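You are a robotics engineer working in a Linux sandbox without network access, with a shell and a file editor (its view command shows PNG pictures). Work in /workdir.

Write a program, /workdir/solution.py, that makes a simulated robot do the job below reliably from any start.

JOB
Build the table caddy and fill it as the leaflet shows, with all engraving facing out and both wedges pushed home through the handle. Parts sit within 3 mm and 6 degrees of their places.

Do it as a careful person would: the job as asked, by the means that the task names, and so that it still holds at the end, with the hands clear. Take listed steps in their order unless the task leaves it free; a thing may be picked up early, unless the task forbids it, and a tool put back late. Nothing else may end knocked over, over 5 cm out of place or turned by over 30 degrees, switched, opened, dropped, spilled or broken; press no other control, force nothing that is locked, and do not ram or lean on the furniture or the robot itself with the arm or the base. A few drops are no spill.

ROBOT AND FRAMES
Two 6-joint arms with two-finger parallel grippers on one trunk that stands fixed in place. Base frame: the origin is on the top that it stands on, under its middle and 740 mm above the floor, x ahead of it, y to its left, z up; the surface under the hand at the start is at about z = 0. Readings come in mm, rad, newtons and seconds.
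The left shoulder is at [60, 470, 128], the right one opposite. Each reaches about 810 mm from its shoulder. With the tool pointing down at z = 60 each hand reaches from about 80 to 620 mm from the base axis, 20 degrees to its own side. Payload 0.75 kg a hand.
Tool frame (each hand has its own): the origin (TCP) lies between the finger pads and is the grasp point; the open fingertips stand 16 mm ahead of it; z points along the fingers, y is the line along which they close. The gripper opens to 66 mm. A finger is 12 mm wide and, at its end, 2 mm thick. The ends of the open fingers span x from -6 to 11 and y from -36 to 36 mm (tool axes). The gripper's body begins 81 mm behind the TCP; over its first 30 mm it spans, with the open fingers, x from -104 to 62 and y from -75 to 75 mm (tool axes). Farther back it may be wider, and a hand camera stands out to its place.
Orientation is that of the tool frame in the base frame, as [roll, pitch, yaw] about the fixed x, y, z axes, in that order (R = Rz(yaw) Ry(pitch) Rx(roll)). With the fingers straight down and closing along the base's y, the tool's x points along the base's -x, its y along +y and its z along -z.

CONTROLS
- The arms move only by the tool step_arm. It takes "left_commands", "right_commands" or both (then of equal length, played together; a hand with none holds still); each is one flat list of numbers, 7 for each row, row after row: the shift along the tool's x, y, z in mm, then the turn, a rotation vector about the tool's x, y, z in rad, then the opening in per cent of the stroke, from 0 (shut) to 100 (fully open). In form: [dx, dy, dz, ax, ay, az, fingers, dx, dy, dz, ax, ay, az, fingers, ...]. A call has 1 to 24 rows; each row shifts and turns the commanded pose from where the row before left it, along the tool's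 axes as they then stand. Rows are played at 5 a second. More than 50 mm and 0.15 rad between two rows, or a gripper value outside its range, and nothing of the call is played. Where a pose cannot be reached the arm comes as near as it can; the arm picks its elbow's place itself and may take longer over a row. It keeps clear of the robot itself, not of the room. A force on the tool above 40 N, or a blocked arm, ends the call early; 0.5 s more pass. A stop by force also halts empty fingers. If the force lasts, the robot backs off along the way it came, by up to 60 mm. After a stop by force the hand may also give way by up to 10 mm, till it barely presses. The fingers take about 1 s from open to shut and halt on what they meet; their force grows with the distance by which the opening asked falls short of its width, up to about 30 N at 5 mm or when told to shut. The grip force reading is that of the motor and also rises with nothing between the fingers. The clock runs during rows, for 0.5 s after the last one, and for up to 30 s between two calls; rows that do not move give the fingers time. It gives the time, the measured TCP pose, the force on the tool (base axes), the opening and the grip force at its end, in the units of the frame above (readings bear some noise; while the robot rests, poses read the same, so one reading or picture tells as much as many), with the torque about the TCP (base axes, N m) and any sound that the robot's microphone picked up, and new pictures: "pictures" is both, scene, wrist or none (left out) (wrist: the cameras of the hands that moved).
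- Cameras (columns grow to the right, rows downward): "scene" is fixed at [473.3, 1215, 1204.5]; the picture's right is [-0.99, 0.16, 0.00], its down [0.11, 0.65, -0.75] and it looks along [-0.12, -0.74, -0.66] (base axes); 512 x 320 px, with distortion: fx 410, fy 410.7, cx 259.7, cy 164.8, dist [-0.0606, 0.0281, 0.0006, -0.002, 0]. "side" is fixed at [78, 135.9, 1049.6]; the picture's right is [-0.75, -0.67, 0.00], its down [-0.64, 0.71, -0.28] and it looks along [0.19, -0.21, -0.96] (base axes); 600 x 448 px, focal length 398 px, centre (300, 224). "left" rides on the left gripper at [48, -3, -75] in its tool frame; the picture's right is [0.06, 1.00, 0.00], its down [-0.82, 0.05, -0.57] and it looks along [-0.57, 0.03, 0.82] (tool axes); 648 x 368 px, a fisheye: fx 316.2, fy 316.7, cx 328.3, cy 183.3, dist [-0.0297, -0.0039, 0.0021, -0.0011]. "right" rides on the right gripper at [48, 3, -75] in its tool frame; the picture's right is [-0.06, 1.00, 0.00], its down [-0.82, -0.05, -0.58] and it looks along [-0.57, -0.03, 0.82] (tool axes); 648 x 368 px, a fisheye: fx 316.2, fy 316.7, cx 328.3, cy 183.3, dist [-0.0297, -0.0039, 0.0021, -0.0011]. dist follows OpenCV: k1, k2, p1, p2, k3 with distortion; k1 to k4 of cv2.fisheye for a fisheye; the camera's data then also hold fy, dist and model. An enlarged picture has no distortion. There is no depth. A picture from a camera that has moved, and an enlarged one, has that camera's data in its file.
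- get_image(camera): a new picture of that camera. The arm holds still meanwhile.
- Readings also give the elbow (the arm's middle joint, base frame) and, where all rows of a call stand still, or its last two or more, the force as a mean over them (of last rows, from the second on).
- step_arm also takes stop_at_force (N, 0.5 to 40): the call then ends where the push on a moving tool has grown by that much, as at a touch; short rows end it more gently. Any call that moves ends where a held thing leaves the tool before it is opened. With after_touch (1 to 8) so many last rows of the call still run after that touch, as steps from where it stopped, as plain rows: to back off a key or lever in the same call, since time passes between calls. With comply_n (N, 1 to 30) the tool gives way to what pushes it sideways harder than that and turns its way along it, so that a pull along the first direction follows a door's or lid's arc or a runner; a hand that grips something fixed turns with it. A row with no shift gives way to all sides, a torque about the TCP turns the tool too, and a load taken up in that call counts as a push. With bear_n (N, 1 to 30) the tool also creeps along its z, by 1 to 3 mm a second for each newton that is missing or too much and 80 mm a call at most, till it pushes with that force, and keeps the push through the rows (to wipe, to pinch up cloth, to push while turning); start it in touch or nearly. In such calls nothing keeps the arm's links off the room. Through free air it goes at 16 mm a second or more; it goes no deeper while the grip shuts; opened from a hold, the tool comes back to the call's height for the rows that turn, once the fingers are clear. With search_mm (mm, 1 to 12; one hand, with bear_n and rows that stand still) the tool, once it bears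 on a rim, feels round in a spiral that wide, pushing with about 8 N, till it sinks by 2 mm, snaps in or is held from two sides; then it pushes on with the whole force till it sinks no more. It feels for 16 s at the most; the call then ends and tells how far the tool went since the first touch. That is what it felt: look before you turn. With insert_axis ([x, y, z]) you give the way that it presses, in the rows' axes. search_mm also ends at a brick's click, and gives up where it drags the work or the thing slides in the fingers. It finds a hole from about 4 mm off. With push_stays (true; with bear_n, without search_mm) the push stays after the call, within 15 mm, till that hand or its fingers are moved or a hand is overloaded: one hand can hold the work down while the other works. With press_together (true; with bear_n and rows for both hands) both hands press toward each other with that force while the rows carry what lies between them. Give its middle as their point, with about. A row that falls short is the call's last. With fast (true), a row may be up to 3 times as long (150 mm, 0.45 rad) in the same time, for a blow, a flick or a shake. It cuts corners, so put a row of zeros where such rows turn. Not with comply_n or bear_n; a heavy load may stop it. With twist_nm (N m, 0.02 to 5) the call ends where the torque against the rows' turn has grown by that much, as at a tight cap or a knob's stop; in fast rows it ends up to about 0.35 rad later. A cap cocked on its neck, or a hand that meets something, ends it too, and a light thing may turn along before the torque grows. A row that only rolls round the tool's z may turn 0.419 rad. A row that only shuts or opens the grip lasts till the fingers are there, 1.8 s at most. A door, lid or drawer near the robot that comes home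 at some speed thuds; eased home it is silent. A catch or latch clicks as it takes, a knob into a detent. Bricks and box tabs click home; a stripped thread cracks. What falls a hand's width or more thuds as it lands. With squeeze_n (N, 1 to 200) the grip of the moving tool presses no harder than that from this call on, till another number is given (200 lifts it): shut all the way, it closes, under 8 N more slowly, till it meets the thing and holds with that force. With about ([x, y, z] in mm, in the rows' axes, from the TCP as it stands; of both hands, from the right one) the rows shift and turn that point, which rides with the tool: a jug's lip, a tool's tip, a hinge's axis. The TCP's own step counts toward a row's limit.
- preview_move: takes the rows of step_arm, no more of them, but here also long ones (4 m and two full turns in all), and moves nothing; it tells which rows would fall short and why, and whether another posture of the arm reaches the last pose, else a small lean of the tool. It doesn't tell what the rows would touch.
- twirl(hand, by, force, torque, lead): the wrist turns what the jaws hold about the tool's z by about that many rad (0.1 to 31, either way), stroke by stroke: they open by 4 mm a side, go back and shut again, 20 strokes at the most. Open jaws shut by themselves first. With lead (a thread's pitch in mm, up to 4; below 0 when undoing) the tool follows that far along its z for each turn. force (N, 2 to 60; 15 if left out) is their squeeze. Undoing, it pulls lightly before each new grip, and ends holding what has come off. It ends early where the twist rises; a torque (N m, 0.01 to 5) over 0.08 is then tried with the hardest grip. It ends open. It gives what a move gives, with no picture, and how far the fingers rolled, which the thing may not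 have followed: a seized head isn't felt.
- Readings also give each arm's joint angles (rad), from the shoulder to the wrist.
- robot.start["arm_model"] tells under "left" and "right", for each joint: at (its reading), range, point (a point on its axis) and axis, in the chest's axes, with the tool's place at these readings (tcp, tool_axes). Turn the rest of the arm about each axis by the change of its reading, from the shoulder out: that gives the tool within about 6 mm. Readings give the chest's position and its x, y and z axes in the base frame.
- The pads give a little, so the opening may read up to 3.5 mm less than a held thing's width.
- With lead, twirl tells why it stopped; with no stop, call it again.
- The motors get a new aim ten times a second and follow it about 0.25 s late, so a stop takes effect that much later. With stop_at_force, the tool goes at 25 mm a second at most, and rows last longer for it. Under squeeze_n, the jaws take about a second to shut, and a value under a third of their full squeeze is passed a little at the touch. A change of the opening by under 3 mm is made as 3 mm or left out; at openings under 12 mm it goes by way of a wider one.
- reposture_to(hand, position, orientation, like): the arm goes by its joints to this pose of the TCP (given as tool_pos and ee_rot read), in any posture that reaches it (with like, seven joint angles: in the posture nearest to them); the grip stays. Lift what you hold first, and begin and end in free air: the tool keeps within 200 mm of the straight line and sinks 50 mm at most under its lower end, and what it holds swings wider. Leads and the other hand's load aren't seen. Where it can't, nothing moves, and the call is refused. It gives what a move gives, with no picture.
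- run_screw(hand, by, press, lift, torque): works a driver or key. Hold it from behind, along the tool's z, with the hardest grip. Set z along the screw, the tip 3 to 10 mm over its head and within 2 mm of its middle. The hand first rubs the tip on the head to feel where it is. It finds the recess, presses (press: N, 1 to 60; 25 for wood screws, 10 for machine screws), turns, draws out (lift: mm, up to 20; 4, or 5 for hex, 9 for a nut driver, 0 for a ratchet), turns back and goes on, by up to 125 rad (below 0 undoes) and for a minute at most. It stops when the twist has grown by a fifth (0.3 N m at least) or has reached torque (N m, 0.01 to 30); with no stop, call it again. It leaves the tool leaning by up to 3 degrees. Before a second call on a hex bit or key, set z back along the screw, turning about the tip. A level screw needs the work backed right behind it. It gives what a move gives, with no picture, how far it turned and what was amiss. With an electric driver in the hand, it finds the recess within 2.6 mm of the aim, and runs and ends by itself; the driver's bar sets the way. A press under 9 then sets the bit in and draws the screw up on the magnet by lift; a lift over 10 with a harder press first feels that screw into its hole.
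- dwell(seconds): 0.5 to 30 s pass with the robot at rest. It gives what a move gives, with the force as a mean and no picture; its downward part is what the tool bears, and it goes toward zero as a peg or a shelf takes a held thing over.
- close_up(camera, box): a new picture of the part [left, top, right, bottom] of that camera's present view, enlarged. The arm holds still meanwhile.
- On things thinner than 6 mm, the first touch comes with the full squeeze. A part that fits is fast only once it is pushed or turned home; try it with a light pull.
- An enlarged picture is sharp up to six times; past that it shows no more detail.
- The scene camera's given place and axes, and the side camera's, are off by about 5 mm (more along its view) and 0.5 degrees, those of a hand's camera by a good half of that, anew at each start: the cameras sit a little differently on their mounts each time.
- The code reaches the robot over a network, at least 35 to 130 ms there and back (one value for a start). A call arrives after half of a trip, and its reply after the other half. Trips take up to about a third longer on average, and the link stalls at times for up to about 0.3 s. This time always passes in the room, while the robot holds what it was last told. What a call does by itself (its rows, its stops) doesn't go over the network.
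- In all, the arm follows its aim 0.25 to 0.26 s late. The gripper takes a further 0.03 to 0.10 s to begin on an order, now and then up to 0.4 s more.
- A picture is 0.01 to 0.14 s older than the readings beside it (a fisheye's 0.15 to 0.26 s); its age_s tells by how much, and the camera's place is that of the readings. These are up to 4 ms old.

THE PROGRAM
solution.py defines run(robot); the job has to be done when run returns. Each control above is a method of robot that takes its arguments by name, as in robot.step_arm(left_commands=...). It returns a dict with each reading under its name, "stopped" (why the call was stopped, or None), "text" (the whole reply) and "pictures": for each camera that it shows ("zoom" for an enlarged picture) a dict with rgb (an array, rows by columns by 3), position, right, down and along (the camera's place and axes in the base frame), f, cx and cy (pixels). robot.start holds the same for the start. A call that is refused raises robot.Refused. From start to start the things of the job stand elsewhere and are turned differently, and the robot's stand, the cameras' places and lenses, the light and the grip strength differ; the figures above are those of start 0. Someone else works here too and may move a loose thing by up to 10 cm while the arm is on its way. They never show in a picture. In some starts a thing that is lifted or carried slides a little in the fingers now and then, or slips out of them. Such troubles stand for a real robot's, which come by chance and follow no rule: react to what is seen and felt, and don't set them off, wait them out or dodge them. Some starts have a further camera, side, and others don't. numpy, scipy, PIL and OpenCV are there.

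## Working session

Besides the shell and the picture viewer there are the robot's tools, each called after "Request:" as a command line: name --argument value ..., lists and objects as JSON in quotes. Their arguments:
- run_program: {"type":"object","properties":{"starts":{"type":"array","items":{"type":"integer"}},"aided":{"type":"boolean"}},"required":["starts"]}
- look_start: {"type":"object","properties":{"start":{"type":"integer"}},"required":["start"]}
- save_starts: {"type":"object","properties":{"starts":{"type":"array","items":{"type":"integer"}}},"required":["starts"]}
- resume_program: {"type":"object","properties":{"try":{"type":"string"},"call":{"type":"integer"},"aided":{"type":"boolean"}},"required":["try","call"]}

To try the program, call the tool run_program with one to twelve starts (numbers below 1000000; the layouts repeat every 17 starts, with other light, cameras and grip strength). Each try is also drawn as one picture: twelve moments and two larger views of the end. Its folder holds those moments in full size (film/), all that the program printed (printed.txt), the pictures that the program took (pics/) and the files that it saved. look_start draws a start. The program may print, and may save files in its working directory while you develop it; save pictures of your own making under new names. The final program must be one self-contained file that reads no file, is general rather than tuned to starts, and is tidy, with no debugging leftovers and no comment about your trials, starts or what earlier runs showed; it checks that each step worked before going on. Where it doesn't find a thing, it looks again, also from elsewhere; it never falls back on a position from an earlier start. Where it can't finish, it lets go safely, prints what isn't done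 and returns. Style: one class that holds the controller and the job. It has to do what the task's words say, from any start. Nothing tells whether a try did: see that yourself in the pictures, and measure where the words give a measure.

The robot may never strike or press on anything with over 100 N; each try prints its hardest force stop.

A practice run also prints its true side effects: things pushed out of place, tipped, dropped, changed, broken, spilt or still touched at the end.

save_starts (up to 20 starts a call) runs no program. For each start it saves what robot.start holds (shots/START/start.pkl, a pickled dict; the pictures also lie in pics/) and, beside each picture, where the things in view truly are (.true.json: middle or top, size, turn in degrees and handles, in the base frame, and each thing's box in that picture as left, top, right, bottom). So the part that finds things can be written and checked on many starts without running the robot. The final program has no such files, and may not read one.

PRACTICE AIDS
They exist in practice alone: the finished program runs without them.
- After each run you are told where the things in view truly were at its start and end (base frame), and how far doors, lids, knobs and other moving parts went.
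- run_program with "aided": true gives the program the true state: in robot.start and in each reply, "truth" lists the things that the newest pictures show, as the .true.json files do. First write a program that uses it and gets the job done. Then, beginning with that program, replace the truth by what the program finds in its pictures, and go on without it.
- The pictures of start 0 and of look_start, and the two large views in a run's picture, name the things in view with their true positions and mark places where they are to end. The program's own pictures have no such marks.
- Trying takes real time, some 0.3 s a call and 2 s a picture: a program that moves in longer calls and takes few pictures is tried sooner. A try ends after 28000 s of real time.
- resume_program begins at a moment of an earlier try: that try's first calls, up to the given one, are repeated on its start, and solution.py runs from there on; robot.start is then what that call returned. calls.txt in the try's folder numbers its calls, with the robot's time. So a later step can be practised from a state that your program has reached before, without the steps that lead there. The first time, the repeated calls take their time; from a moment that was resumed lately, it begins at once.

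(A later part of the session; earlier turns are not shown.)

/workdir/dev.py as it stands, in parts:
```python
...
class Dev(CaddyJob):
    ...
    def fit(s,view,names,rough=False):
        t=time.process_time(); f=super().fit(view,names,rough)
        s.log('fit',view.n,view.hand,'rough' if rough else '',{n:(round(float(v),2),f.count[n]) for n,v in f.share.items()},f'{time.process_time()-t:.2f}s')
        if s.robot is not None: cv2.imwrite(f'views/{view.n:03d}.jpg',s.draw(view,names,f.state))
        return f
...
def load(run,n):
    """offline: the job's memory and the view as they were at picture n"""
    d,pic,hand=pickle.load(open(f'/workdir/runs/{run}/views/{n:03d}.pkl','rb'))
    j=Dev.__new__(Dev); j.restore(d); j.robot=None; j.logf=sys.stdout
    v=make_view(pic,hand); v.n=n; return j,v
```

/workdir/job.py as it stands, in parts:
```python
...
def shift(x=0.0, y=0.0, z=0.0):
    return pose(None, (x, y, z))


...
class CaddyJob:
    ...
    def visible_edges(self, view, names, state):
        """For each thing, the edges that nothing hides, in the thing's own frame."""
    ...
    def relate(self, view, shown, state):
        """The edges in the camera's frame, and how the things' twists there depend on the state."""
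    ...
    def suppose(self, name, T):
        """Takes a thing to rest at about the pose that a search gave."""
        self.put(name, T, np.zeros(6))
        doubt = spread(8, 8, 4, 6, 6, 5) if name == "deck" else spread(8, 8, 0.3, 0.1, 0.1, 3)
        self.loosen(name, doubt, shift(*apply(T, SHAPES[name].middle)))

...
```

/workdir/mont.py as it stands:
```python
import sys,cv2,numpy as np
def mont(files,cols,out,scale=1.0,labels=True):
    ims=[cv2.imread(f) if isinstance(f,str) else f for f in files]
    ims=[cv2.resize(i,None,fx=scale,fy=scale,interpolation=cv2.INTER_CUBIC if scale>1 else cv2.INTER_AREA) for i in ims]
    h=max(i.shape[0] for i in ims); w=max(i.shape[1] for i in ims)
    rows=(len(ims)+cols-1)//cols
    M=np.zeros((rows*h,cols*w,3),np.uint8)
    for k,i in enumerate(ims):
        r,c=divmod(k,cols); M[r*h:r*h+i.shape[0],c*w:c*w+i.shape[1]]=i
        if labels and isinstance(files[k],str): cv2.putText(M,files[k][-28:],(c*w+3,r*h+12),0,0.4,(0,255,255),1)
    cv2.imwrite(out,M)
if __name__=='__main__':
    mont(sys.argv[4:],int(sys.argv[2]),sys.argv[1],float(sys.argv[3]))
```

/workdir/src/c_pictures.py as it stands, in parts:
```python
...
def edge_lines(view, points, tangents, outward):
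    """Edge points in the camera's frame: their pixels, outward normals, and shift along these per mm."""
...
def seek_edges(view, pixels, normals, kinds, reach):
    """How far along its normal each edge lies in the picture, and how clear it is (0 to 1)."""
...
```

```bash
cd /workdir && cat src/g_finding.py src/h_job.py src/z_run.py; cat aid.py dev.py dev_base.py
```

```text
    # ------------------------------------------------------------ finding

    def visit(self, points, tilt, distance, swing=0.0, roll=0.0, ignore=(), hand=None):
        """Brings a camera to view some points from its shoulder's side, or swung from there. Gives its hand."""
        middle = points.mean(0)
        hand = hand or HANDS[int(middle[1] < 60)]
        self.park(OTHER[hand])
        outward, ahead = ((p - SHOULDER[hand]) * [1, 1, 0] for p in (middle, PARKED[hand][:3, 3]))
        far, short = np.linalg.norm(outward), distance * np.sin(tilt * DEG)
        needed = np.arccos(np.clip((far ** 2 + short ** 2 - 230 ** 2) / (2 * far * short), -1, 1)) / DEG
        bearing = heading(outward) + swing + np.copysign(needed, np.cross(ahead, outward)[2]) * (swing == 0)
        return hand if self.watch(hand, points, bearing, tilt, distance, roll, ignore) else None

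    def scan(self, place, hand=None):
        """Takes a picture of the table around a place, to search in."""
        hand = self.visit(np.array([[*place, 0.0]]), 20, 350, ignore=list(self.things), hand=hand)
        if hand:
            view, own = self.snap(hand), self.arm(hand)
            self.match(view, ["base", "deck", *IN_RACK], True)
            arms = gather(own[:2] + own[3:] + self.arm(OTHER[hand])).planes
            self.scans.append(make_scan(view, self.where(hand + " camera"), arms))

    def search(self, name, wrong):
        """How well the scans show a thing where they show it best, and its pose there. Wrong places are left out."""
        shape, screens = SHAPES[name], gather(self.scene([name, *self.carried(name)])).planes
        marks, results = [evidence(scan, COLOURS.get(name, WOOD), screens) for scan in self.scans], []
        swing = np.pi if name in HANDLING else 0.4
        for stance in stances(name):
            places = self.random.uniform((40, -680, -swing), (700, 400, swing), (20000, 3))
            for step in (20, 12, 8, 5, 3, 2, 1):
                scores = likeness(shape, stance, places, self.scans, marks)
                if shape.profile:
                    scores *= (distances(screens, places * [1, 1, 0] + 22 * Z) > 2) * (0.75 + stance[2, 2] / 4)
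                for place in wrong:
                    scores[np.linalg.norm(places[:, :2] - place, axis=1) < 30] = 0
                elite = places[np.argsort(-scores)[:5 * step]]
                places = np.vstack([elite, np.repeat(elite, 30, 0)])
                places[len(elite):] += self.random.normal(size=(30 * len(elite), 3)) * step * [1, 1, 0.01]
            results.append((scores.max(), shift(*elite[0, :2]) @ turn("z", elite[0, 2] / DEG) @ stance))
        return max(results, key=lambda result: result[0])

    def suppose(self, name, T):
        """Takes a thing to rest at about the pose that a search gave."""
        self.put(name, T, np.zeros(6))
        doubt = spread(8, 8, 4, 6, 6, 5) if name == "deck" else spread(8, 8, 0.3, 0.1, 0.1, 3)
        self.loosen(name, doubt, shift(*apply(T, SHAPES[name].middle)))

    def forget(self, name):
        """Takes a thing out of the scene until it is found."""
        self.put(name, shift(z=-5000), np.zeros(6))

    def confirm(self, name, T, hand=None):
        """Looks closely at where a search has a thing. Tells whether it is there, either way round."""
        middle, names = apply(T, SHAPES[name].middle), [name, *self.carried(name)]
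        choices = sorted([T, shift(*middle) @ turn("z", 180) @ shift(*-middle) @ T], key=lambda T: T[0, 0])
        self.suppose(name, T)
        points, standing = self.outline(*names), SHAPES[name].profile and T[2, 2] > 0.5
        hand = self.visit(points, 40 if standing else 15, 280, ignore=names, hand=hand)
        if not hand:
            return False
        view, shares = self.snap(hand, np.vstack([points + step for step in corners(-15, 15, -15, 15, 0, 0)])), []
        for choice in choices:
            self.suppose(name, choice)
            fit = self.fit(view, names, True)
            shares.append(fit.found / max(sum(fit.count.values()), len(points) / 4, 75))
        self.suppose(name, choices[int(shares[1] > shares[0] + 0.03)])
        return max(shares) > 0.6 and self.match(view, names, True)

    def find(self, name, confirm):
        """Searches for a thing and makes sure of it. As long as it isn't found, more of the table is scanned."""
        wrong = []
        for _ in range(8):
            score, T = self.search(name, wrong)
            if score > 0.2 and confirm(name, T):
                return
            self.forget(name)
            if score > 0.2:
                wrong = wrong[-2:] + [apply(T, SHAPES[name].middle)[:2]]
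            for _ in range(2):
                self.scan(self.random.uniform((150, -550), (550, 250)))
        raise RuntimeError(f"the {name} isn't found")

    def face(self, view, name):
        """Turns a plate's model round if the side in view shows that the engraving is on the other."""
        half, bottom, top = ENGRAVED[name]
        T = inv(self.where(view.hand + " camera")) @ self.where(name)
        front = inv(T)[2, 3] > 0
        grid = np.stack(np.meshgrid(np.arange(-half, half, 0.5), np.arange(bottom, top, 0.5),
                                    THICK * (front - 0.5)), -1)[:, :, 0]
        patch = sample(view.rgb, project(view, apply(T, grid))).mean(2).astype(np.uint8)
        ink = np.mean(patch < 0.8 * cv2.dilate(cv2.medianBlur(patch, 5), np.ones((13, 13))))
        if (ink > 0.08) != front:
            self.put(name, self.things[name].pose @ screw(self.state[self.slots[name]]) @ FLIP[0],
                     spread(0.5, 0.5, 0.5, 1, 0.3, 0.3), self.things[name].parent)
        return ink

    def check(self, name, swing):
        """Looks again at a thing where it should be, and tells whether it is there."""
        self.unsettle(name)
        names, lying = [name, *self.carried(name)], SHAPES[name].flat == (abs(self.where(name)[2, 2]) > 0.5)
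        points = self.outline(*names)
        hand = self.visit(points, 20 if lying else 42, 290, swing, ignore=names, hand=HANDLING[name].hand)
        if not hand:
            return False
        view = self.snap(hand, np.vstack([points + step for step in corners(-15, 15, -15, 15, 0, 0)]))
        seen = self.match(view, self.near(name), True) & set(names)
        if seen and name in ENGRAVED:
            self.face(view, name)
        return bool(seen)

    def locate(self, name):
        """Makes sure where a thing is: where it was last, or else wherever a new search finds it."""
        if not any(self.check(name, swing) for swing in ((30, 55) if name in IN_RACK else (0, 40))):
            last, self.scans = self.where(name)[:2, 3], []
            self.forget(name)
            for step in ((0, 0), (70, 70), (-30, -90)):
                self.scan(last + step)
            self.find(name, self.confirm)

    def confirm_racks(self, name, T):
        """Looks for the plates in the main rack."""
        self.suppose(name, T)
        for part, slot in IN_RACK.items():
            self.put(part, slot, spread(1.5, 0.3, 0.6, 1.5, 0.3, 0.2), name)
        plates, seen = list(IN_RACK)[:5], set()
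        for swing in (-25, 30):
            if self.visit(self.outline(*plates), 35, 330, swing, ignore=[name, *plates], hand="left"):
                seen |= self.look("left", plates, self.outline(*plates), True)
        return len(seen) > 3

    def confirm_leaflet(self, name, T):
        self.put(name, T, np.zeros(6))
        return True

    def calibrate(self, hand):
        """Looks at the base from several sides, which shows how the arm's joints differ from their readings."""
        self.scans, seen = [], 0
        for tilt, distance, swing, roll in [(15, 300, 0, 0), (25, 280, 0, 70), (25, 280, 0, -70), (48, 320, 20, 0)]:
            if "base" in self.things:
                points = self.outline("base")
                seen += bool(self.visit(points, tilt, distance, swing, roll, ["base"], hand)
                             and self.look(hand, ["base"], points, True))
            if not seen:
                self.scan(SITE[:2, 3], hand)
                self.find("base", lambda name, T: self.confirm(name, T, hand))
                seen = 1

    def survey(self):
        """Finds everything on the table, while the hands keep out of what hasn't been seen."""
        for hand in HANDS:
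            self.park(hand)
        for hand in HANDS[::-1]:
            self.calibrate(hand)
        self.scans = []
        for place in SCANS["left"]:
            self.scan(place, "left")
        self.find("racks", self.confirm_racks)
        self.put("walls", np.eye(4), np.zeros(6), "racks")
        del self.unexplored["side"]
        for place in SCANS["right"]:
            self.scan(place, "right")
        self.find("leaflet", self.confirm_leaflet)
        del self.unexplored["back"]
        for name in ("deck", *CONDIMENTS[::-1]):
            self.find(name, self.confirm)
        del self.unexplored["table"]

    # ------------------------------------------------------------ the job

    def loose_condiments(self):
        return [name for name in CONDIMENTS if self.things[name].parent is None]

    def in_the_way(self, parts, margin):
        """The loose condiments that stand near some (pose, solids) pairs."""
        planes = np.vstack([placed(*part) for part in parts])
        return [name for name in self.loose_condiments() if distances(planes, self.outline(name)).min() < margin]

    def free_spots(self, name):
        """Places on the table to stand a condiment, away from the work, the roomiest first."""
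        spots = lattice(range(160, 560, 20), range(-560, -200, 20), [6])
        far = np.linalg.norm((spots - SHOULDER[HANDLING[name].hand])[:, :2], axis=1)
        room = np.minimum(distances(gather(self.scene([name])).planes, spots), 100)
        for T in (SITE, self.where("base")):
            room = np.minimum(room, np.linalg.norm(spots - T[:3, 3], axis=1) - 190)
        room -= np.abs(far - 380) / 12
        return [shift(*spot[:2]) for spot in spots[np.argsort(-room)[:40:8]]]

    def fetch(self, name, goals, depth=0):
        """Takes a thing in a grasp that suits one of some goals, after making room for that. Gives the goal."""
        hand, how = HANDLING[name].hand, HANDLING[name]
        self.locate(name)
        for goal in goals:
            score, grasp, twin = self.choose_grasp(hand, name, goal)
            others = [other for other in self.loose_condiments() if other != name]
            if score < 5 and others and depth < 2:
                best, ideal, _ = self.choose_grasp(hand, name, goal, others)
                if best > max(score + 2, 0) or grasp is None and ideal is not None:
                    T = self.where(name) @ ideal
                    ways = [T, shift(z=38) @ T, T @ shift(z=-how.clear - 25)]
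                    for other in self.in_the_way([part for way in ways for part in gripper(way, STROKE)], 10):
                        if other != name:
                            self.put_aside(other, depth + 1)
                    score, grasp, twin = self.choose_grasp(hand, name, goal)
            if grasp is not None:
                self.pick(name, grasp, twin)
                return goal
        return None

    def persist(self, name, step):
        """Does a step with a thing until it has worked, and clears up after each mishap."""
        trouble = None
        for _ in range(5):
            try:
                if step():
                    return
                trouble = f"the {name} isn't in its place"
            except (RuntimeError, self.robot.Refused) as error:
                trouble = error
                self.recover()
        raise RuntimeError(trouble)

    def put_aside(self, name, depth=0):
        """Stands a condiment where it is out of the way."""
        def step():
            spot = self.fetch(name, self.free_spots(name), depth)
            if spot is None:
                raise RuntimeError(f"no room to take the {name}")
            self.set_down(name, spot)
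            return self.check(name, 0)

        self.persist(name, step)

    def rack_plaque(self):
        """Stands the plaque in a slot that has come free, since it is in the way of the hand that takes the wedges."""
        def step():
            if self.fetch("plaque", [self.where("racks") @ SPARE_SLOT]) is None:
                raise RuntimeError("no room to take the plaque")
            self.travel("left", self.tool_for("plaque", shift(z=60) @ self.seat("plaque") @ shift(y=WALL)))
            self.inspect("right", "plaque")
            self.set_down("plaque", SPARE_SLOT, "racks")
            return True

        self.persist("plaque", step)

    def recover(self):
        """Frees both hands: what is still held goes back to a rest, and what has fallen is given up as lost."""
        for hand in HANDS:
            for name in self.carried(hand)[:1]:
                if self.holds(hand, name):
                    self.put_back(name)
                else:
                    self.put(name, shift(*self.where(name)[:2, 3], -5000), np.zeros(6))
            if self.opening[hand] == 0:
                self.grip(hand, 12)
            if self.clearance(hand, self.true_joints(hand), self.body(hand), self.obstacles(hand)) < MARGIN:
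                self.realign(hand)
                self.play(hand, [self.aim[hand] @ shift(z=-8 * k) for k in range(1, 6)])

    def put_back(self, name):
        if name in CONDIMENTS:
            hand = self.things[name].parent
            body, scene = self.body(hand), self.obstacles(hand)
            spots = [spot @ spin for spot in self.free_spots(name) for spin in HANDLING[name].twins]
            self.set_down(name, max(spots, key=lambda T: min(self.room_at(
                hand, self.tool_for(name, shift(z=40) @ T), body, scene), 25)))
        elif name == "deck":
            self.set_down(name, ON_RAILS, "racks")
        else:
            self.set_down(name, SPARE_SLOT if name == "plaque" else IN_RACK[name], "racks")

    def base_way(self):
        """Poses along which the base can slide and turn to its site, one way round or the other."""
        start, planes = self.where("base"), gather(self.scene(["base", *CONDIMENTS])).planes
        angle = (heading(SITE[:3, 0]) - heading(start[:3, 0]) + 90) % 180 - 90
        shares, ways = np.linspace(0, 1, 13), []
        for k in range(150):
            bulge, pace = self.random.normal(size=3) * [k / 3, k / 3, 0], np.exp(self.random.normal() * k / 150)
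            total = angle - np.copysign(180, angle) * (k % 2) * (abs(angle) > 70)
            way = [shift(*s * (SITE - start)[:3, 3] + 4 * s * (1 - s) * bulge) @ start @ turn("z", total * s ** pace)
                   for s in shares]
            rubs = [max(12 - distances(planes, apply(T, BASE.points[::3])).min(), 0) for T in way]
            ways.append((sum(rubs) + k / 30, k, way))
        return min(ways)[2]

    def slide_base(self):
        """Slides the base to where both arms reach all of it, and tells whether it is there."""
        self.locate("base")
        if abs(gap(self.where("base"), SITE)[5]) > np.pi / 2:
            self.put("base", self.where("base") @ turn("z", 180), spread(0.5, 0.5, 0.3, 0.1, 0.1, 0.2))
        way, how = self.base_way(), HANDLING["base"]
        bodies = {opening: self.body(how.hand, opening) for opening in (how.opening, STROKE)}
        scene = self.obstacles(how.hand, ["base", *CONDIMENTS], False)
        room, grasp = max(((min(self.room_at(how.hand, T @ grasp @ shift(z=-back), bodies[how.opening], scene)
                                for T in way for back in (8, 34)), grasp) for _, grasp in how.grasps),
                          key=lambda pair: pair[0])
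        swept = [part for T in way for part in [(T, BASE.solids), *gripper(T @ grasp, STROKE)]]
        for name in self.in_the_way(swept + [(SITE, [WORK_SPACE])], 20):
            self.put_aside(name)
        if span(self.where("base"), SITE) < 18:
            return True
        if room < 0:
            raise RuntimeError("no room to slide the base")
        self.park(OTHER[how.hand])
        self.close_on(how.hand, "base", grasp)
        hold = self.relative(how.hand, "base")
        self.slide(how.hand, shift(z=4) @ self.where(how.hand), 4)
        self.play(how.hand, [arm_frames(how.hand, self.trimmed(how.hand, shift(z=4) @ T @ hold))[-1]
                             for T in way[1:]], 2)
        self.play(how.hand, [blend(self.aim[how.hand], shift(z=3) @ self.read[how.hand], 0.7)], 1)
        T = self.where(how.hand) @ inv(hold)
        self.suppose("base", shift(*T[:2, 3], SITE[2, 3]) @ turn("z", heading(T[:3, 0])))
        self.let_go(how.hand, "base")
        return False

    def at_home(self, name):
        """Looks at a part that has been let go, and tells whether it sits in its place."""
        seen = self.inspect(OTHER[HANDLING[name].hand], name)
        T, back = ON_BASE[name], HANDLING[name].back
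        error = inv(T) @ self.relative(name, "base")
        feet = apply(error, HANDLING[name].feet) - HANDLING[name].feet
        up = Z if name in (*CONDIMENTS, "deck") else Y
        return seen and (feet @ back).max() < 1.8 and np.abs(feet).max() < 4 and up @ error[:3, :3] @ up > np.cos(8 * DEG)

    def install(self, name):
        """Brings a part to its place in the caddy."""
        def step():
            if self.fetch(name, [self.seat(name)]) is None:
                if name not in CONDIMENTS:
                    raise RuntimeError(f"no room to handle the {name}")
                self.put_aside(name)
                return False
            self.set_in(name)
            return self.at_home(name)

        self.persist(name, step)

    def do_job(self):
        """Builds and fills the caddy in the leaflet's order."""
        left = list(ORDER)
        try:
            self.survey()
            self.persist("base", self.slide_base)
            while left:
                if left[0] == WEDGES[0]:
                    self.rack_plaque()
                self.install(left[0])
                del left[0]
        except (RuntimeError, self.robot.Refused) as trouble:
            print(f"Stopped, since {trouble}. Not in place: {', '.join(left)}.")
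        for step in (self.recover, lambda: self.park("left"), lambda: self.park("right")):
            try:
                step()
            except (RuntimeError, self.robot.Refused) as trouble:
                print(f"The hands aren't clear, since {trouble}.")

def run(robot):
    CaddyJob(robot).do_job()
from dev import *
class Aid(Dev):
    NAMES={'ketchup bottle':'ketchup','mustard bottle':'mustard','salt shaker':'salt','pepper shaker':'pepper','toothpick dispenser':'toothpicks'}
    def search(s,name,wrong):
        t=time.process_time(); r=super().search(name,wrong); s.log('SEARCH',name,round(r[0],2),apply(r[1],SHAPES[name].middle).round(),round(heading(r[1][:3,0])),'up' if r[1][2,2]>.5 else 'lying',len(s.scans),f'{time.process_time()-t:.1f}s'); return r
    def confirm(s,name,T,hand=None):
        ok=super().confirm(name,T,hand); T=s.where(name); s.log('CONFIRM',name,bool(ok),apply(T,SHAPES[name].middle).round(1),round(heading(T[:3,0]),1),'tilt',round(np.degrees(np.arccos(np.clip(T[2,2],-1,1))),1)); return ok
    def scan(s,*a,**k):
        n=len(s.scans); super().scan(*a,**k)
        if len(s.scans)>n: s.scans[-1].n=s.n; s.log('scan',s.n,a)
    def truth(s,*names):
        for t in s.robot.last.get('truth',[]):
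            if any(n in t['name'] for n in names): s.log('   truth',t['name'],t['centre'],t['yaw'],t['tilt'])
    def run_in(s,hand,goal,back):
        super().run_in(hand,goal,back)
        T=s.where(hand); s.log('   run',hand,'err',T[:3,3]-goal[:3,3],np.degrees(rotvec(T[:3,:3]@goal[:3,:3].T)),'q',np.degrees(arm_joints(hand,T)-arm_joints(hand,goal)),'F',s.reply[hand+'_wrist_force'])
    def miss(s,*a):
        m=super().miss(*a); s.log('      miss',round(m,2)); return m
    def rel(s,name,place=None):
        s.log(name,'vs place',deg(gap(ON_BASE[name] if place is None else place,s.relative(name,'base'))).round(1))
    def enter(s,name,seat,gate,side,aside,look):
        ok=super().enter(name,seat,gate,side,aside,look); s.log('ENTER',name,gate.level,gate.tilt*side,ok,s.offset(name,seat(gate.level)).ravel().round(1),'F',s.reply[s.things[name].parent+'_wrist_force']); return ok
    def sink(s,name,seat,level,look):
        ok=super().sink(name,seat,level,look); s.log('SINK',name,level,ok,s.offset(name,seat(level)).ravel().round(1),'F',s.reply[s.things[name].parent+'_wrist_force'],'base',xyz(s.where('base'))[[0,1,5]].round()); return ok
    def choose_grasp(s,hand,name,goal,ignore=()):
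        t=time.process_time(); r=super().choose_grasp(hand,name,goal,ignore)
        if r[1] is not None:
            A=s.where(name)@r[1]; B=goal@inv(r[2])@r[1]
            s.log('GRASP',name,round(r[0],1),'q',np.degrees(arm_joints(hand,A)).round(),np.degrees(arm_joints(hand,B)).round(),'z',A[:3,2],B[:3,2],f'{time.process_time()-t:.1f}s')
        return r
    def holds(s,hand,name):
        s.log('opening',s.reply[hand+'_opening'],s.reply[hand+'_gripper_force']); return super().holds(hand,name)
    def watch(s,hand,points,*a,**k):
        ok=super().watch(hand,points,*a,**k); d=points.mean(0)-s.where(hand+' camera')[:3,3]
        s.log('watch',hand,[round(float(x)) for x in a[:4]],ok,'got',round(heading(d)),round(np.degrees(np.arccos(-unit(d)[2]))),round(np.linalg.norm(d))); return ok
    def realign(s,hand):
        a=s.read[hand]; super().realign(hand); s.log('realign',hand,round(span(a,s.read[hand]),1),hand in s.adrift)
    def face(s,view,name):
        ink=super().face(view,name); s.log('INK',name,view.n,round(ink,3))
    def check(s,name,swing):
        ok=super().check(name,swing); s.log('CHECK',name,swing,ok,apply(s.where(name),SHAPES[name].middle).round(1)); return ok
    def at_home(s,name):
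        ok=super().at_home(name); s.rel(name); s.log('HOME' if ok else 'NOTE not home',name); return ok
    def pick(s,name,*a):
        super().pick(name,*a); s.mark('held_'+name.replace(' ','_'))
    def install(s,name):
        super().install(name); s.mark(name.replace(' ','_'))
    def survey(s):
        super().survey(); s.calib(); s.mark('surveyed')
    def put_aside(s,name,depth=0):
        s.log('NOTE aside',name); super().put_aside(name,depth)
    def slide_base(s):
        ok=super().slide_base(); s.log('BASE',ok,xyz(s.where('base'))[[0,1,5]].round())
        if ok: s.mark('based')
        return ok
    def recover(s):
        if sys.exc_info()[0]: s.log('NOTE',sys.exc_info()[1],'|',' '.join(f.name for f in traceback.extract_tb(sys.exc_info()[2])[1:])); s.mark(f'trouble{s.robot.calls}')
        super().recover()
    def guarded(s,f):
        try: f()
        except Exception: s.log(traceback.format_exc())
        s.log('cpu',round(time.process_time()))
import sys,os,pickle,time,traceback,copy
sys.path.insert(0,'/workdir')
from job import *
import job
np.set_printoptions(precision=2,suppress=True,linewidth=170)
def deg(g): return np.r_[g[:3],np.degrees(g[3:])]
def xyz(T): return np.r_[T[:3,3],Rotation.from_matrix(T[:3,:3]).as_euler('xyz',degrees=True)]
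class Spy:
    def __init__(s,r): s.r=r; s.start=r.start; s.Refused=r.Refused; s.calls=0; s.last=None
    def __getattr__(s,n):
        def call(**k): s.calls+=1; s.last=getattr(s.r,n)(**k); return s.last
        return call
class Dev(CaddyJob):
    def __init__(s,robot,resume=None):
        robot=Spy(robot); s.n=0; s.logf=open('log.txt','w'); os.makedirs('views',exist_ok=True)
        if resume:
            s.restore(resume); s.robot=robot; robot.calls=getattr(s,'calls',0); s.take(robot.start)
        else: super().__init__(robot)
    def accept(s,f): s.state,s.cov=f.state,f.cov
    def log(s,*a): print(f"[{s.reply['time']:.0f}]",*a,file=s.logf,flush=True)
    def memory(s):
        if s.robot is not None: s.calls=s.robot.calls
        d={k:v for k,v in s.__dict__.items() if k not in('robot','logf','views','scans')}
        d['reply']={k:v for k,v in s.reply.items() if k!='pictures'}
        d['things']={n:Record(**{**t.__dict__,'shape':None if t.shape is SHAPES.get(n) else t.shape}) for n,t in s.things.items()}
        return d
    def restore(s,d):
        if isinstance(d,str): d=pickle.load(open(d,'rb'))
        if isinstance(d,tuple): d=d[0]
        s.anchor={}; s.scans=[]; s.unexplored={}; s.__dict__.update(copy.deepcopy(d))
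        for n,t in s.things.items(): t.shape=t.shape or SHAPES.get(n)
    def mark(s,tag):
        s.calls=s.robot.calls
        pickle.dump(s.memory(),open(f'mark_{tag}.pkl','wb')); s.log('MARK',tag,'call',s.calls)
    def take(s,reply):
        super().take(reply)
        if reply.get('stopped') or 'short' in reply.get('text',''): s.log('STOP',reply['stopped'],[l for l in reply['text'].split('\n') if not l.startswith(('left_','right_','chest','time'))])
    def snap(s,hand,points=None):
        v=super().snap(hand,points); s.n+=1; v.n=s.n
        pic=list(s.robot.last['pictures'].values())[0]
        pickle.dump((s.memory(),pic,hand),open(f'views/{s.n:03d}.pkl','wb')); return v
    def fit(s,view,names,rough=False):
        t=time.process_time(); f=super().fit(view,names,rough)
        s.log('fit',view.n,view.hand,'rough' if rough else '',{n:(round(float(v),2),f.count[n]) for n,v in f.share.items()},f'{time.process_time()-t:.2f}s')
        if s.robot is not None: cv2.imwrite(f'views/{view.n:03d}.jpg',s.draw(view,names,f.state))
        return f
    def draw(s,view,names,state=None,scale=1):
        state=s.state if state is None else state
        im=np.ascontiguousarray(view.rgb[...,::-1].clip(0,255).astype(np.uint8))
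        if scale!=1: im=cv2.resize(im,None,fx=scale,fy=scale,interpolation=cv2.INTER_CUBIC)
        cam=s.where(view.hand+' camera',state)
        for n,(P,T,N,K) in s.visible_edges(view,names,state).items():
            p=(project(view,apply(inv(cam)@s.where(n,state),P))+0.5)*scale-0.5
            for q,k in zip(p,K): cv2.circle(im,tuple(np.round(q*16).astype(int).tolist()),12,[(0,0,255),(255,0,255),(0,255,0),(255,255,0),(255,128,0)][k],-1,cv2.LINE_AA,4)
        cv2.putText(im,f'{view.n} {view.hand} t{s.reply["time"]:.0f}',(3,14),0,0.5,(0,255,255),1)
        return im
    def calib(s):
        for h in HANDS:
            e=s.state[s.slots[h]]; s.log(h,'off',np.degrees(e[:6]),'flex',np.degrees(e[7:11]),'mount',deg(s.state[s.slots[h+' camera']]),'+-',np.sqrt(np.diag(s.cov)[s.slots[h+' camera']])[:3],'play',deg(s.state[s.slots[h+' play']]))
def load(run,n):
    """offline: the job's memory and the view as they were at picture n"""
    d,pic,hand=pickle.load(open(f'/workdir/runs/{run}/views/{n:03d}.pkl','rb'))
    j=Dev.__new__(Dev); j.restore(d); j.robot=None; j.logf=sys.stdout
    v=make_view(pic,hand); v.n=n; return j,v
import sys
sys.path.insert(0,'/workdir')
from aid import *
def run(robot):
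    j=Aid(robot)
    def body():
        j.survey(); j.persist('base',j.slide_base)
        for n in ENGRAVED: j.locate(n)
        j.locate('deck')
    j.guarded(body)
```

```bash
cd /workdir && ls runs | tail -12; cat pv.py fs.py sm.py lg.py; grep -E "SEARCH|CONFIRM|scan " runs/039_8/log.txt | head -20; grep -E "SEARCH|CONFIRM|scan " runs/039_1/log.txt | head -40
```

```text
038_start13
038_start2
038_start3
038_start7
039_start1
039_start11
039_start13
039_start2
039_start5
039_start6
039_start7
039_start8
# pv.py cols scale RUN:n RUN:jn ... -> v/a.png   (RUN as 038_2)
import sys,pickle,cv2
from mont import mont
ims=[]
for a in sys.argv[3:]:
    r,ns=a.split(':'); r,s=r.split('_'); r=f'runs/{r}_start{s}/views'
    for n in ns.split(','):
        if n[0]=='j': ims.append(cv2.imread(f'{r}/{int(n[1:]):03d}.jpg')); continue
        d,pic,h=pickle.load(open(f'{r}/{int(n):03d}.pkl','rb')); im=pic['rgb'][...,::-1].copy(); cv2.putText(im,f's{s} {n} {h}',(3,14),0,0.5,(0,255,255),1); ims.append(im)
mont(ims,int(sys.argv[1]),'v/a.png',float(sys.argv[2]))
import pickle,time,sys
from dev import *
d=pickle.load(open('v/survey.pkl','rb'))
j=CaddyJob.__new__(CaddyJob); j.random=np.random.default_rng(0)
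for s,(P,V) in d.items():
    scans={}
    for n,v in V.items():
        v.rgb=v.rgb.astype(np.float32)
        try: scans[n]=make_scan(v,v.camera,v.screens)
        except Exception as e: print('scan',n,e)
    P={k:v for k,v in P.items() if k in SHAPES}; known=[]
    def go(name,stance,ns):
        j.scans=[scans[n] for n in ns if n in scans]; t=time.process_time()
        sc,T=j.search(name,stance,gather(ROOM[1:]+[(np.eye(4),MAST)]+[(P[k],SHAPES[k].solids) for k in known]).planes)
        e=(xyz(T)-xyz(P[name]))[[0,1,5]] if name in P else xyz(T)[[0,1,5]]
        print(s,name,round(sc,2),e.round(0)[:2 if name in CONDIMENTS else 3],f'{time.process_time()-t:.1f}s',end=' | ')
    go('base',shift(z=5),[1]); known+=['base']
    go('racks',np.eye(4),[8,13,15,19]); known+=['racks','walls','handle','plaque']
    go('leaflet',np.eye(4),[8,15,17,19,20,21]); known+=['leaflet']
    go('deck',shift(z=22),[6,23,24]); known+=['deck']; print()
    for n in CONDIMENTS:
        go(n,np.eye(4),[1,6,8,20,21,22,23,24])
        if n=='mustard' and s in(13,16): go(n,shift(z=21)@turn('y',90)@shift(z=-73),[1,6,8,20,21,22,23,24])
    print()
# sm.py RUNNO : one line per part: attempts (E/e = entered or not, S/s = sank or not), time, errors
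import sys,re,glob
for f in sorted(glob.glob(f'/workdir/runs/{sys.argv[1]}*/log.txt'),key=lambda f:int(re.findall(r'start(\d+)',f)[0])):
    out=[]; cur=None; last=''
    for l in open(f):
        m=re.match(r'\[(\d+)\] (ENTER|SINK) (.*?) [\d.]+ (?:-?[\d.]+ )?(True|False)',l)
        if m:
            if m[3]!=cur: cur=m[3]; out.append(' '+''.join(w[:3].capitalize() for w in cur.split()[:2])+':')
            c=m[2][0]; out.append(c if m[4]=='True' else c.lower())
        if re.match(r'\w*Error',l) or re.search(r'\] (STOP|NOTE)',l): out.append(' <'+l.strip()[:150]+'>')
        if l[0]=='[': last=l.split(']')[0][1:]
    print(f.split('/')[-2],last+'s',''.join(out))
# lg.py RUN [pattern] : condensed log
import sys,re
pat=sys.argv[2] if len(sys.argv)>2 else 'ENTER|SINK|STOP|Error|vs place|File'
import glob
for f in sorted(glob.glob(f'/workdir/runs/{sys.argv[1]}*/log.txt')):
    print('==',f.split('/')[-2])
    for l in open(f):
        if re.search(pat,l): print(re.sub(r' +',' ',l.rstrip())[:230])grep: runs/039_8/log.txt: No such file or directory
grep: runs/039_1/log.txt: No such file or directory
```

```bash
cd /workdir && python3 pv.py 2 1 039_11:j26 039_8:j1 039_1:j1 039_1:j2; grep -n -E "pepper" runs/039_11/log.txt | head -40
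```

```text
grep: runs/039_11/log.txt: No such file or directory
```

View /workdir/v/a.png

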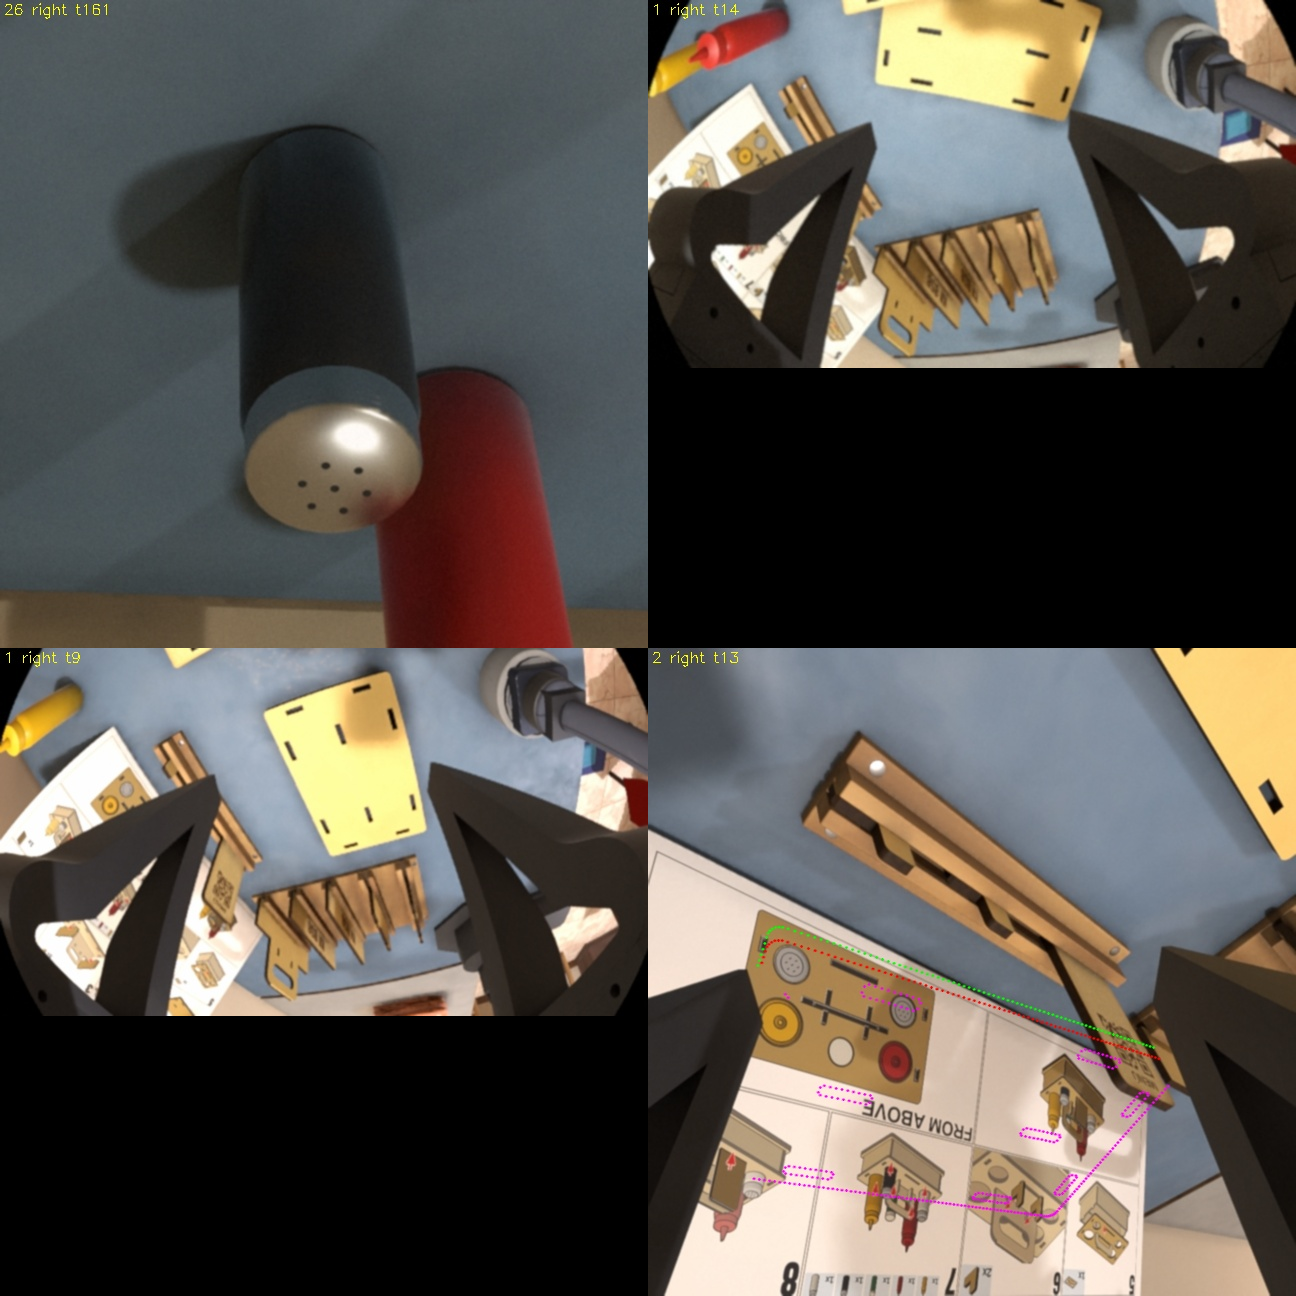

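```bash
cd /workdir && python3 lg.py 039_start8 "SEARCH|CONFIRM|scan " | head -20;  python3 lg.py 039_start11 "pepper" | head -40
```

```text
== 039_start8
[14] scan 1 (array([226., 8.]), 'right')
[14] SEARCH base 0.32 [146. -64. 5.] 51 up 1 0.7s
[17] CONFIRM base False [146.2 -63.9 5.4] -128.8 tilt 0.0
[25] scan 3 (array([ 317.84, -450.39]),)
[33] scan 4 (array([257.9 , 215.74]),)
[33] SEARCH base 0.33 [278. 241. 5.] -88 up 3 2.7s
[39] CONFIRM base False [278.2 241.2 5.4] -87.7 tilt 0.0
[45] scan 5 (array([ 224.48, -433.21]),)
[51] scan 6 (array([ 539.03, -393.69]),)
[51] SEARCH base 0.29 [277. 211. 5.] 96 up 5 4.1s
[51] CONFIRM base False [276.5 210.6 5.4] 96.2 tilt 0.0
[63] scan 7 (array([195.36, 100.53]),)
[73] scan 8 (array([ 194.02, -306.85]),)
[73] SEARCH base 0.33 [247. 241. 5.] -87 up 7 5.9s
[73] CONFIRM base False [246.9 240.7 5.4] -87.5 tilt 0.0
[84] scan 9 (array([ 480.23, -200.15]),)
[92] scan 10 (array([ 275.97, -474.54]),)
[92] SEARCH base 0.3 [ 260. -280. 5.] 169 up 9 7.2s
[110] CONFIRM base False [ 259.5 -279.7 5.4] 168.5 tilt 0.0
== 039_start11
[156] SEARCH pepper 0.73 [ 540. -404. 44.] 66 up 10 2.4s
[161] fit 26 right rough {'pepper': (0.62, 110)} 0.20s
[161] fit 26 right rough {'pepper': (0.51, 110)} 0.13s
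[161] fit 26 right rough {'pepper': (0.52, 110)} 0.11s
[161] fit 26 right rough {'pepper': (0.6, 110)} 0.12s
[161] CONFIRM pepper False [ 540.5 -403.6 44. ] -113.7 tilt 0.0
[170] SEARCH pepper 0.57 [ 571. -152. 44.] -58 up 12 2.9s
[176] fit 29 right rough {'pepper': (0.12, 52)} 0.17s
[176] fit 29 right rough {'pepper': (0.12, 52)} 0.08s
[176] CONFIRM pepper False [ 570.5 -152.5 44. ] 121.9 tilt 0.0
[187] SEARCH pepper 0.56 [434. 300. 44.] 62 up 14 3.3s
[196] fit 32 left rough {'pepper': (0.17, 95)} 0.20s
[196] fit 32 left rough {'pepper': (0.16, 95)} 0.11s
[196] CONFIRM pepper False [434. 299.9 44. ] -118.1 tilt 0.0
[209] SEARCH pepper 0.47 [ 369. -249. 44.] -116 up 16 3.3s
[218] fit 35 right rough {'pepper': (0.38, 92)} 0.20s
[218] fit 35 right rough {'pepper': (0.38, 92)} 0.10s
[218] CONFIRM pepper False [ 368.5 -249. 44. ] -116.4 tilt 0.0
[229] SEARCH pepper 0.78 [ 541. -404. 44.] 179 up 18 3.9s
[240] fit 38 right rough {'pepper': (0.62, 110)} 0.19s
[240] fit 38 right rough {'pepper': (0.65, 110)} 0.09s
[240] fit 38 right rough {'pepper': (0.6, 110)} 0.09s
[240] fit 38 right rough {'pepper': (0.63, 110)} 0.10s
[240] CONFIRM pepper True [ 537. -400.5 44. ] 179.5 tilt 0.0
```

```bash
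cd /workdir && cat > t1.py <<'E'
from dev import *
from mont import mont
ims=[]
for run,n in (('039_start11',26),('039_start11',38)):
    j,v=load(run,n)
    j.suppose('pepper',shift(540,-404))
    f=j.fit(v,['pepper'],True)
    sh=j.visible_edges(v,['pepper'],f.state)
    P,T,O,K,ow,sl=j.relate(v,sh,f.state)
    px,nr,gr=edge_lines(v,P,T,O)
    off,cl=seek_edges(v,px,nr,K,2.5)
    print(np.linalg.norm(gr,axis=1).mean())
    print(np.c_[K,off,cl][::3].T.round(1))
    im=np.clip(v.rgb[...,::-1]*2.2,0,255).astype(np.uint8).copy()
    for p,c in zip(px,cl): cv2.circle(im,tuple(np.round(p).astype(int).tolist()),1,(0,255,0) if c>.3 else (0,0,255),-1)
    ims.append(im)
mont(ims,2,'v/a.png',1)
E
python3 t1.py
```

```text
[161] fit 26 right rough {'pepper': (0.54, 110)} 0.40s
5.148046583833977
[[ 3.   3.   3.   3.   3.   3.   3.   3.   3.   3.   3.   3.   3.   3.   3.   3.   3.   3.   3.   3.   3.   3.   3.   3.   3.   3.   3.   3.   4.   4.   4.   4.   4.
   4.   4.   4.   4. ]
 [-3.5 -1.3 -1.3 -2.6 -2.7 -2.5 -1.3 -1.3 -1.3 -1.2 -0.4 -3.7 -1.5 -4.5 -3.6 -4.4 -1.4 -1.8 -2.  -1.7 -1.7 -1.5 -5.1  0.9  0.8  1.5  1.  -2.7  0.4 -0.2 -4.1  0.4  0.3
   0.6  0.8  1.1  1. ]
 [ 0.   0.4  0.4  0.5  0.6  0.9  1.   1.   1.   1.   1.   0.   0.   0.   0.   0.   1.   1.   1.   1.   1.   1.   0.   1.   1.   1.   1.   1.   1.   1.   0.   1.   1.
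   1.   0.9  0.9  1. ]]
[240] fit 38 right rough {'pepper': (0.59, 110)} 0.20s
5.053709211046817
[[ 3.   3.   3.   3.   3.   3.   3.   3.   3.   3.   3.   3.   3.   3.   3.   3.   3.   3.   3.   3.   3.   3.   3.   3.   3.   3.   3.   3.   4.   4.   4.   4.   4.
   4.   4.   4.   4. ]
 [-2.2 -1.9 -2.3 -4.1 -3.3 -3.3 -3.  -2.3 -2.5 -2.3 -1.3 -3.5  0.1 -4.4 -3.8 -2.6 -0.  -0.1 -0.1 -0.1 -0.1 -0.1 -1.3  0.2  1.   2.3 -1.8 -0.5 -0.2 -1.3 -2.3  0.9  0.4
   0.5  0.3 -2.2 -0.3]
 [ 0.   0.5  0.5  0.4  0.8  0.9  1.   1.   1.   1.   1.   0.   0.7  0.   0.   0.8  1.   1.   1.   1.   1.   1.   0.   1.   1.   1.   1.   1.   1.   1.   1.   1.   1.
   1.   1.   0.   1. ]]
```

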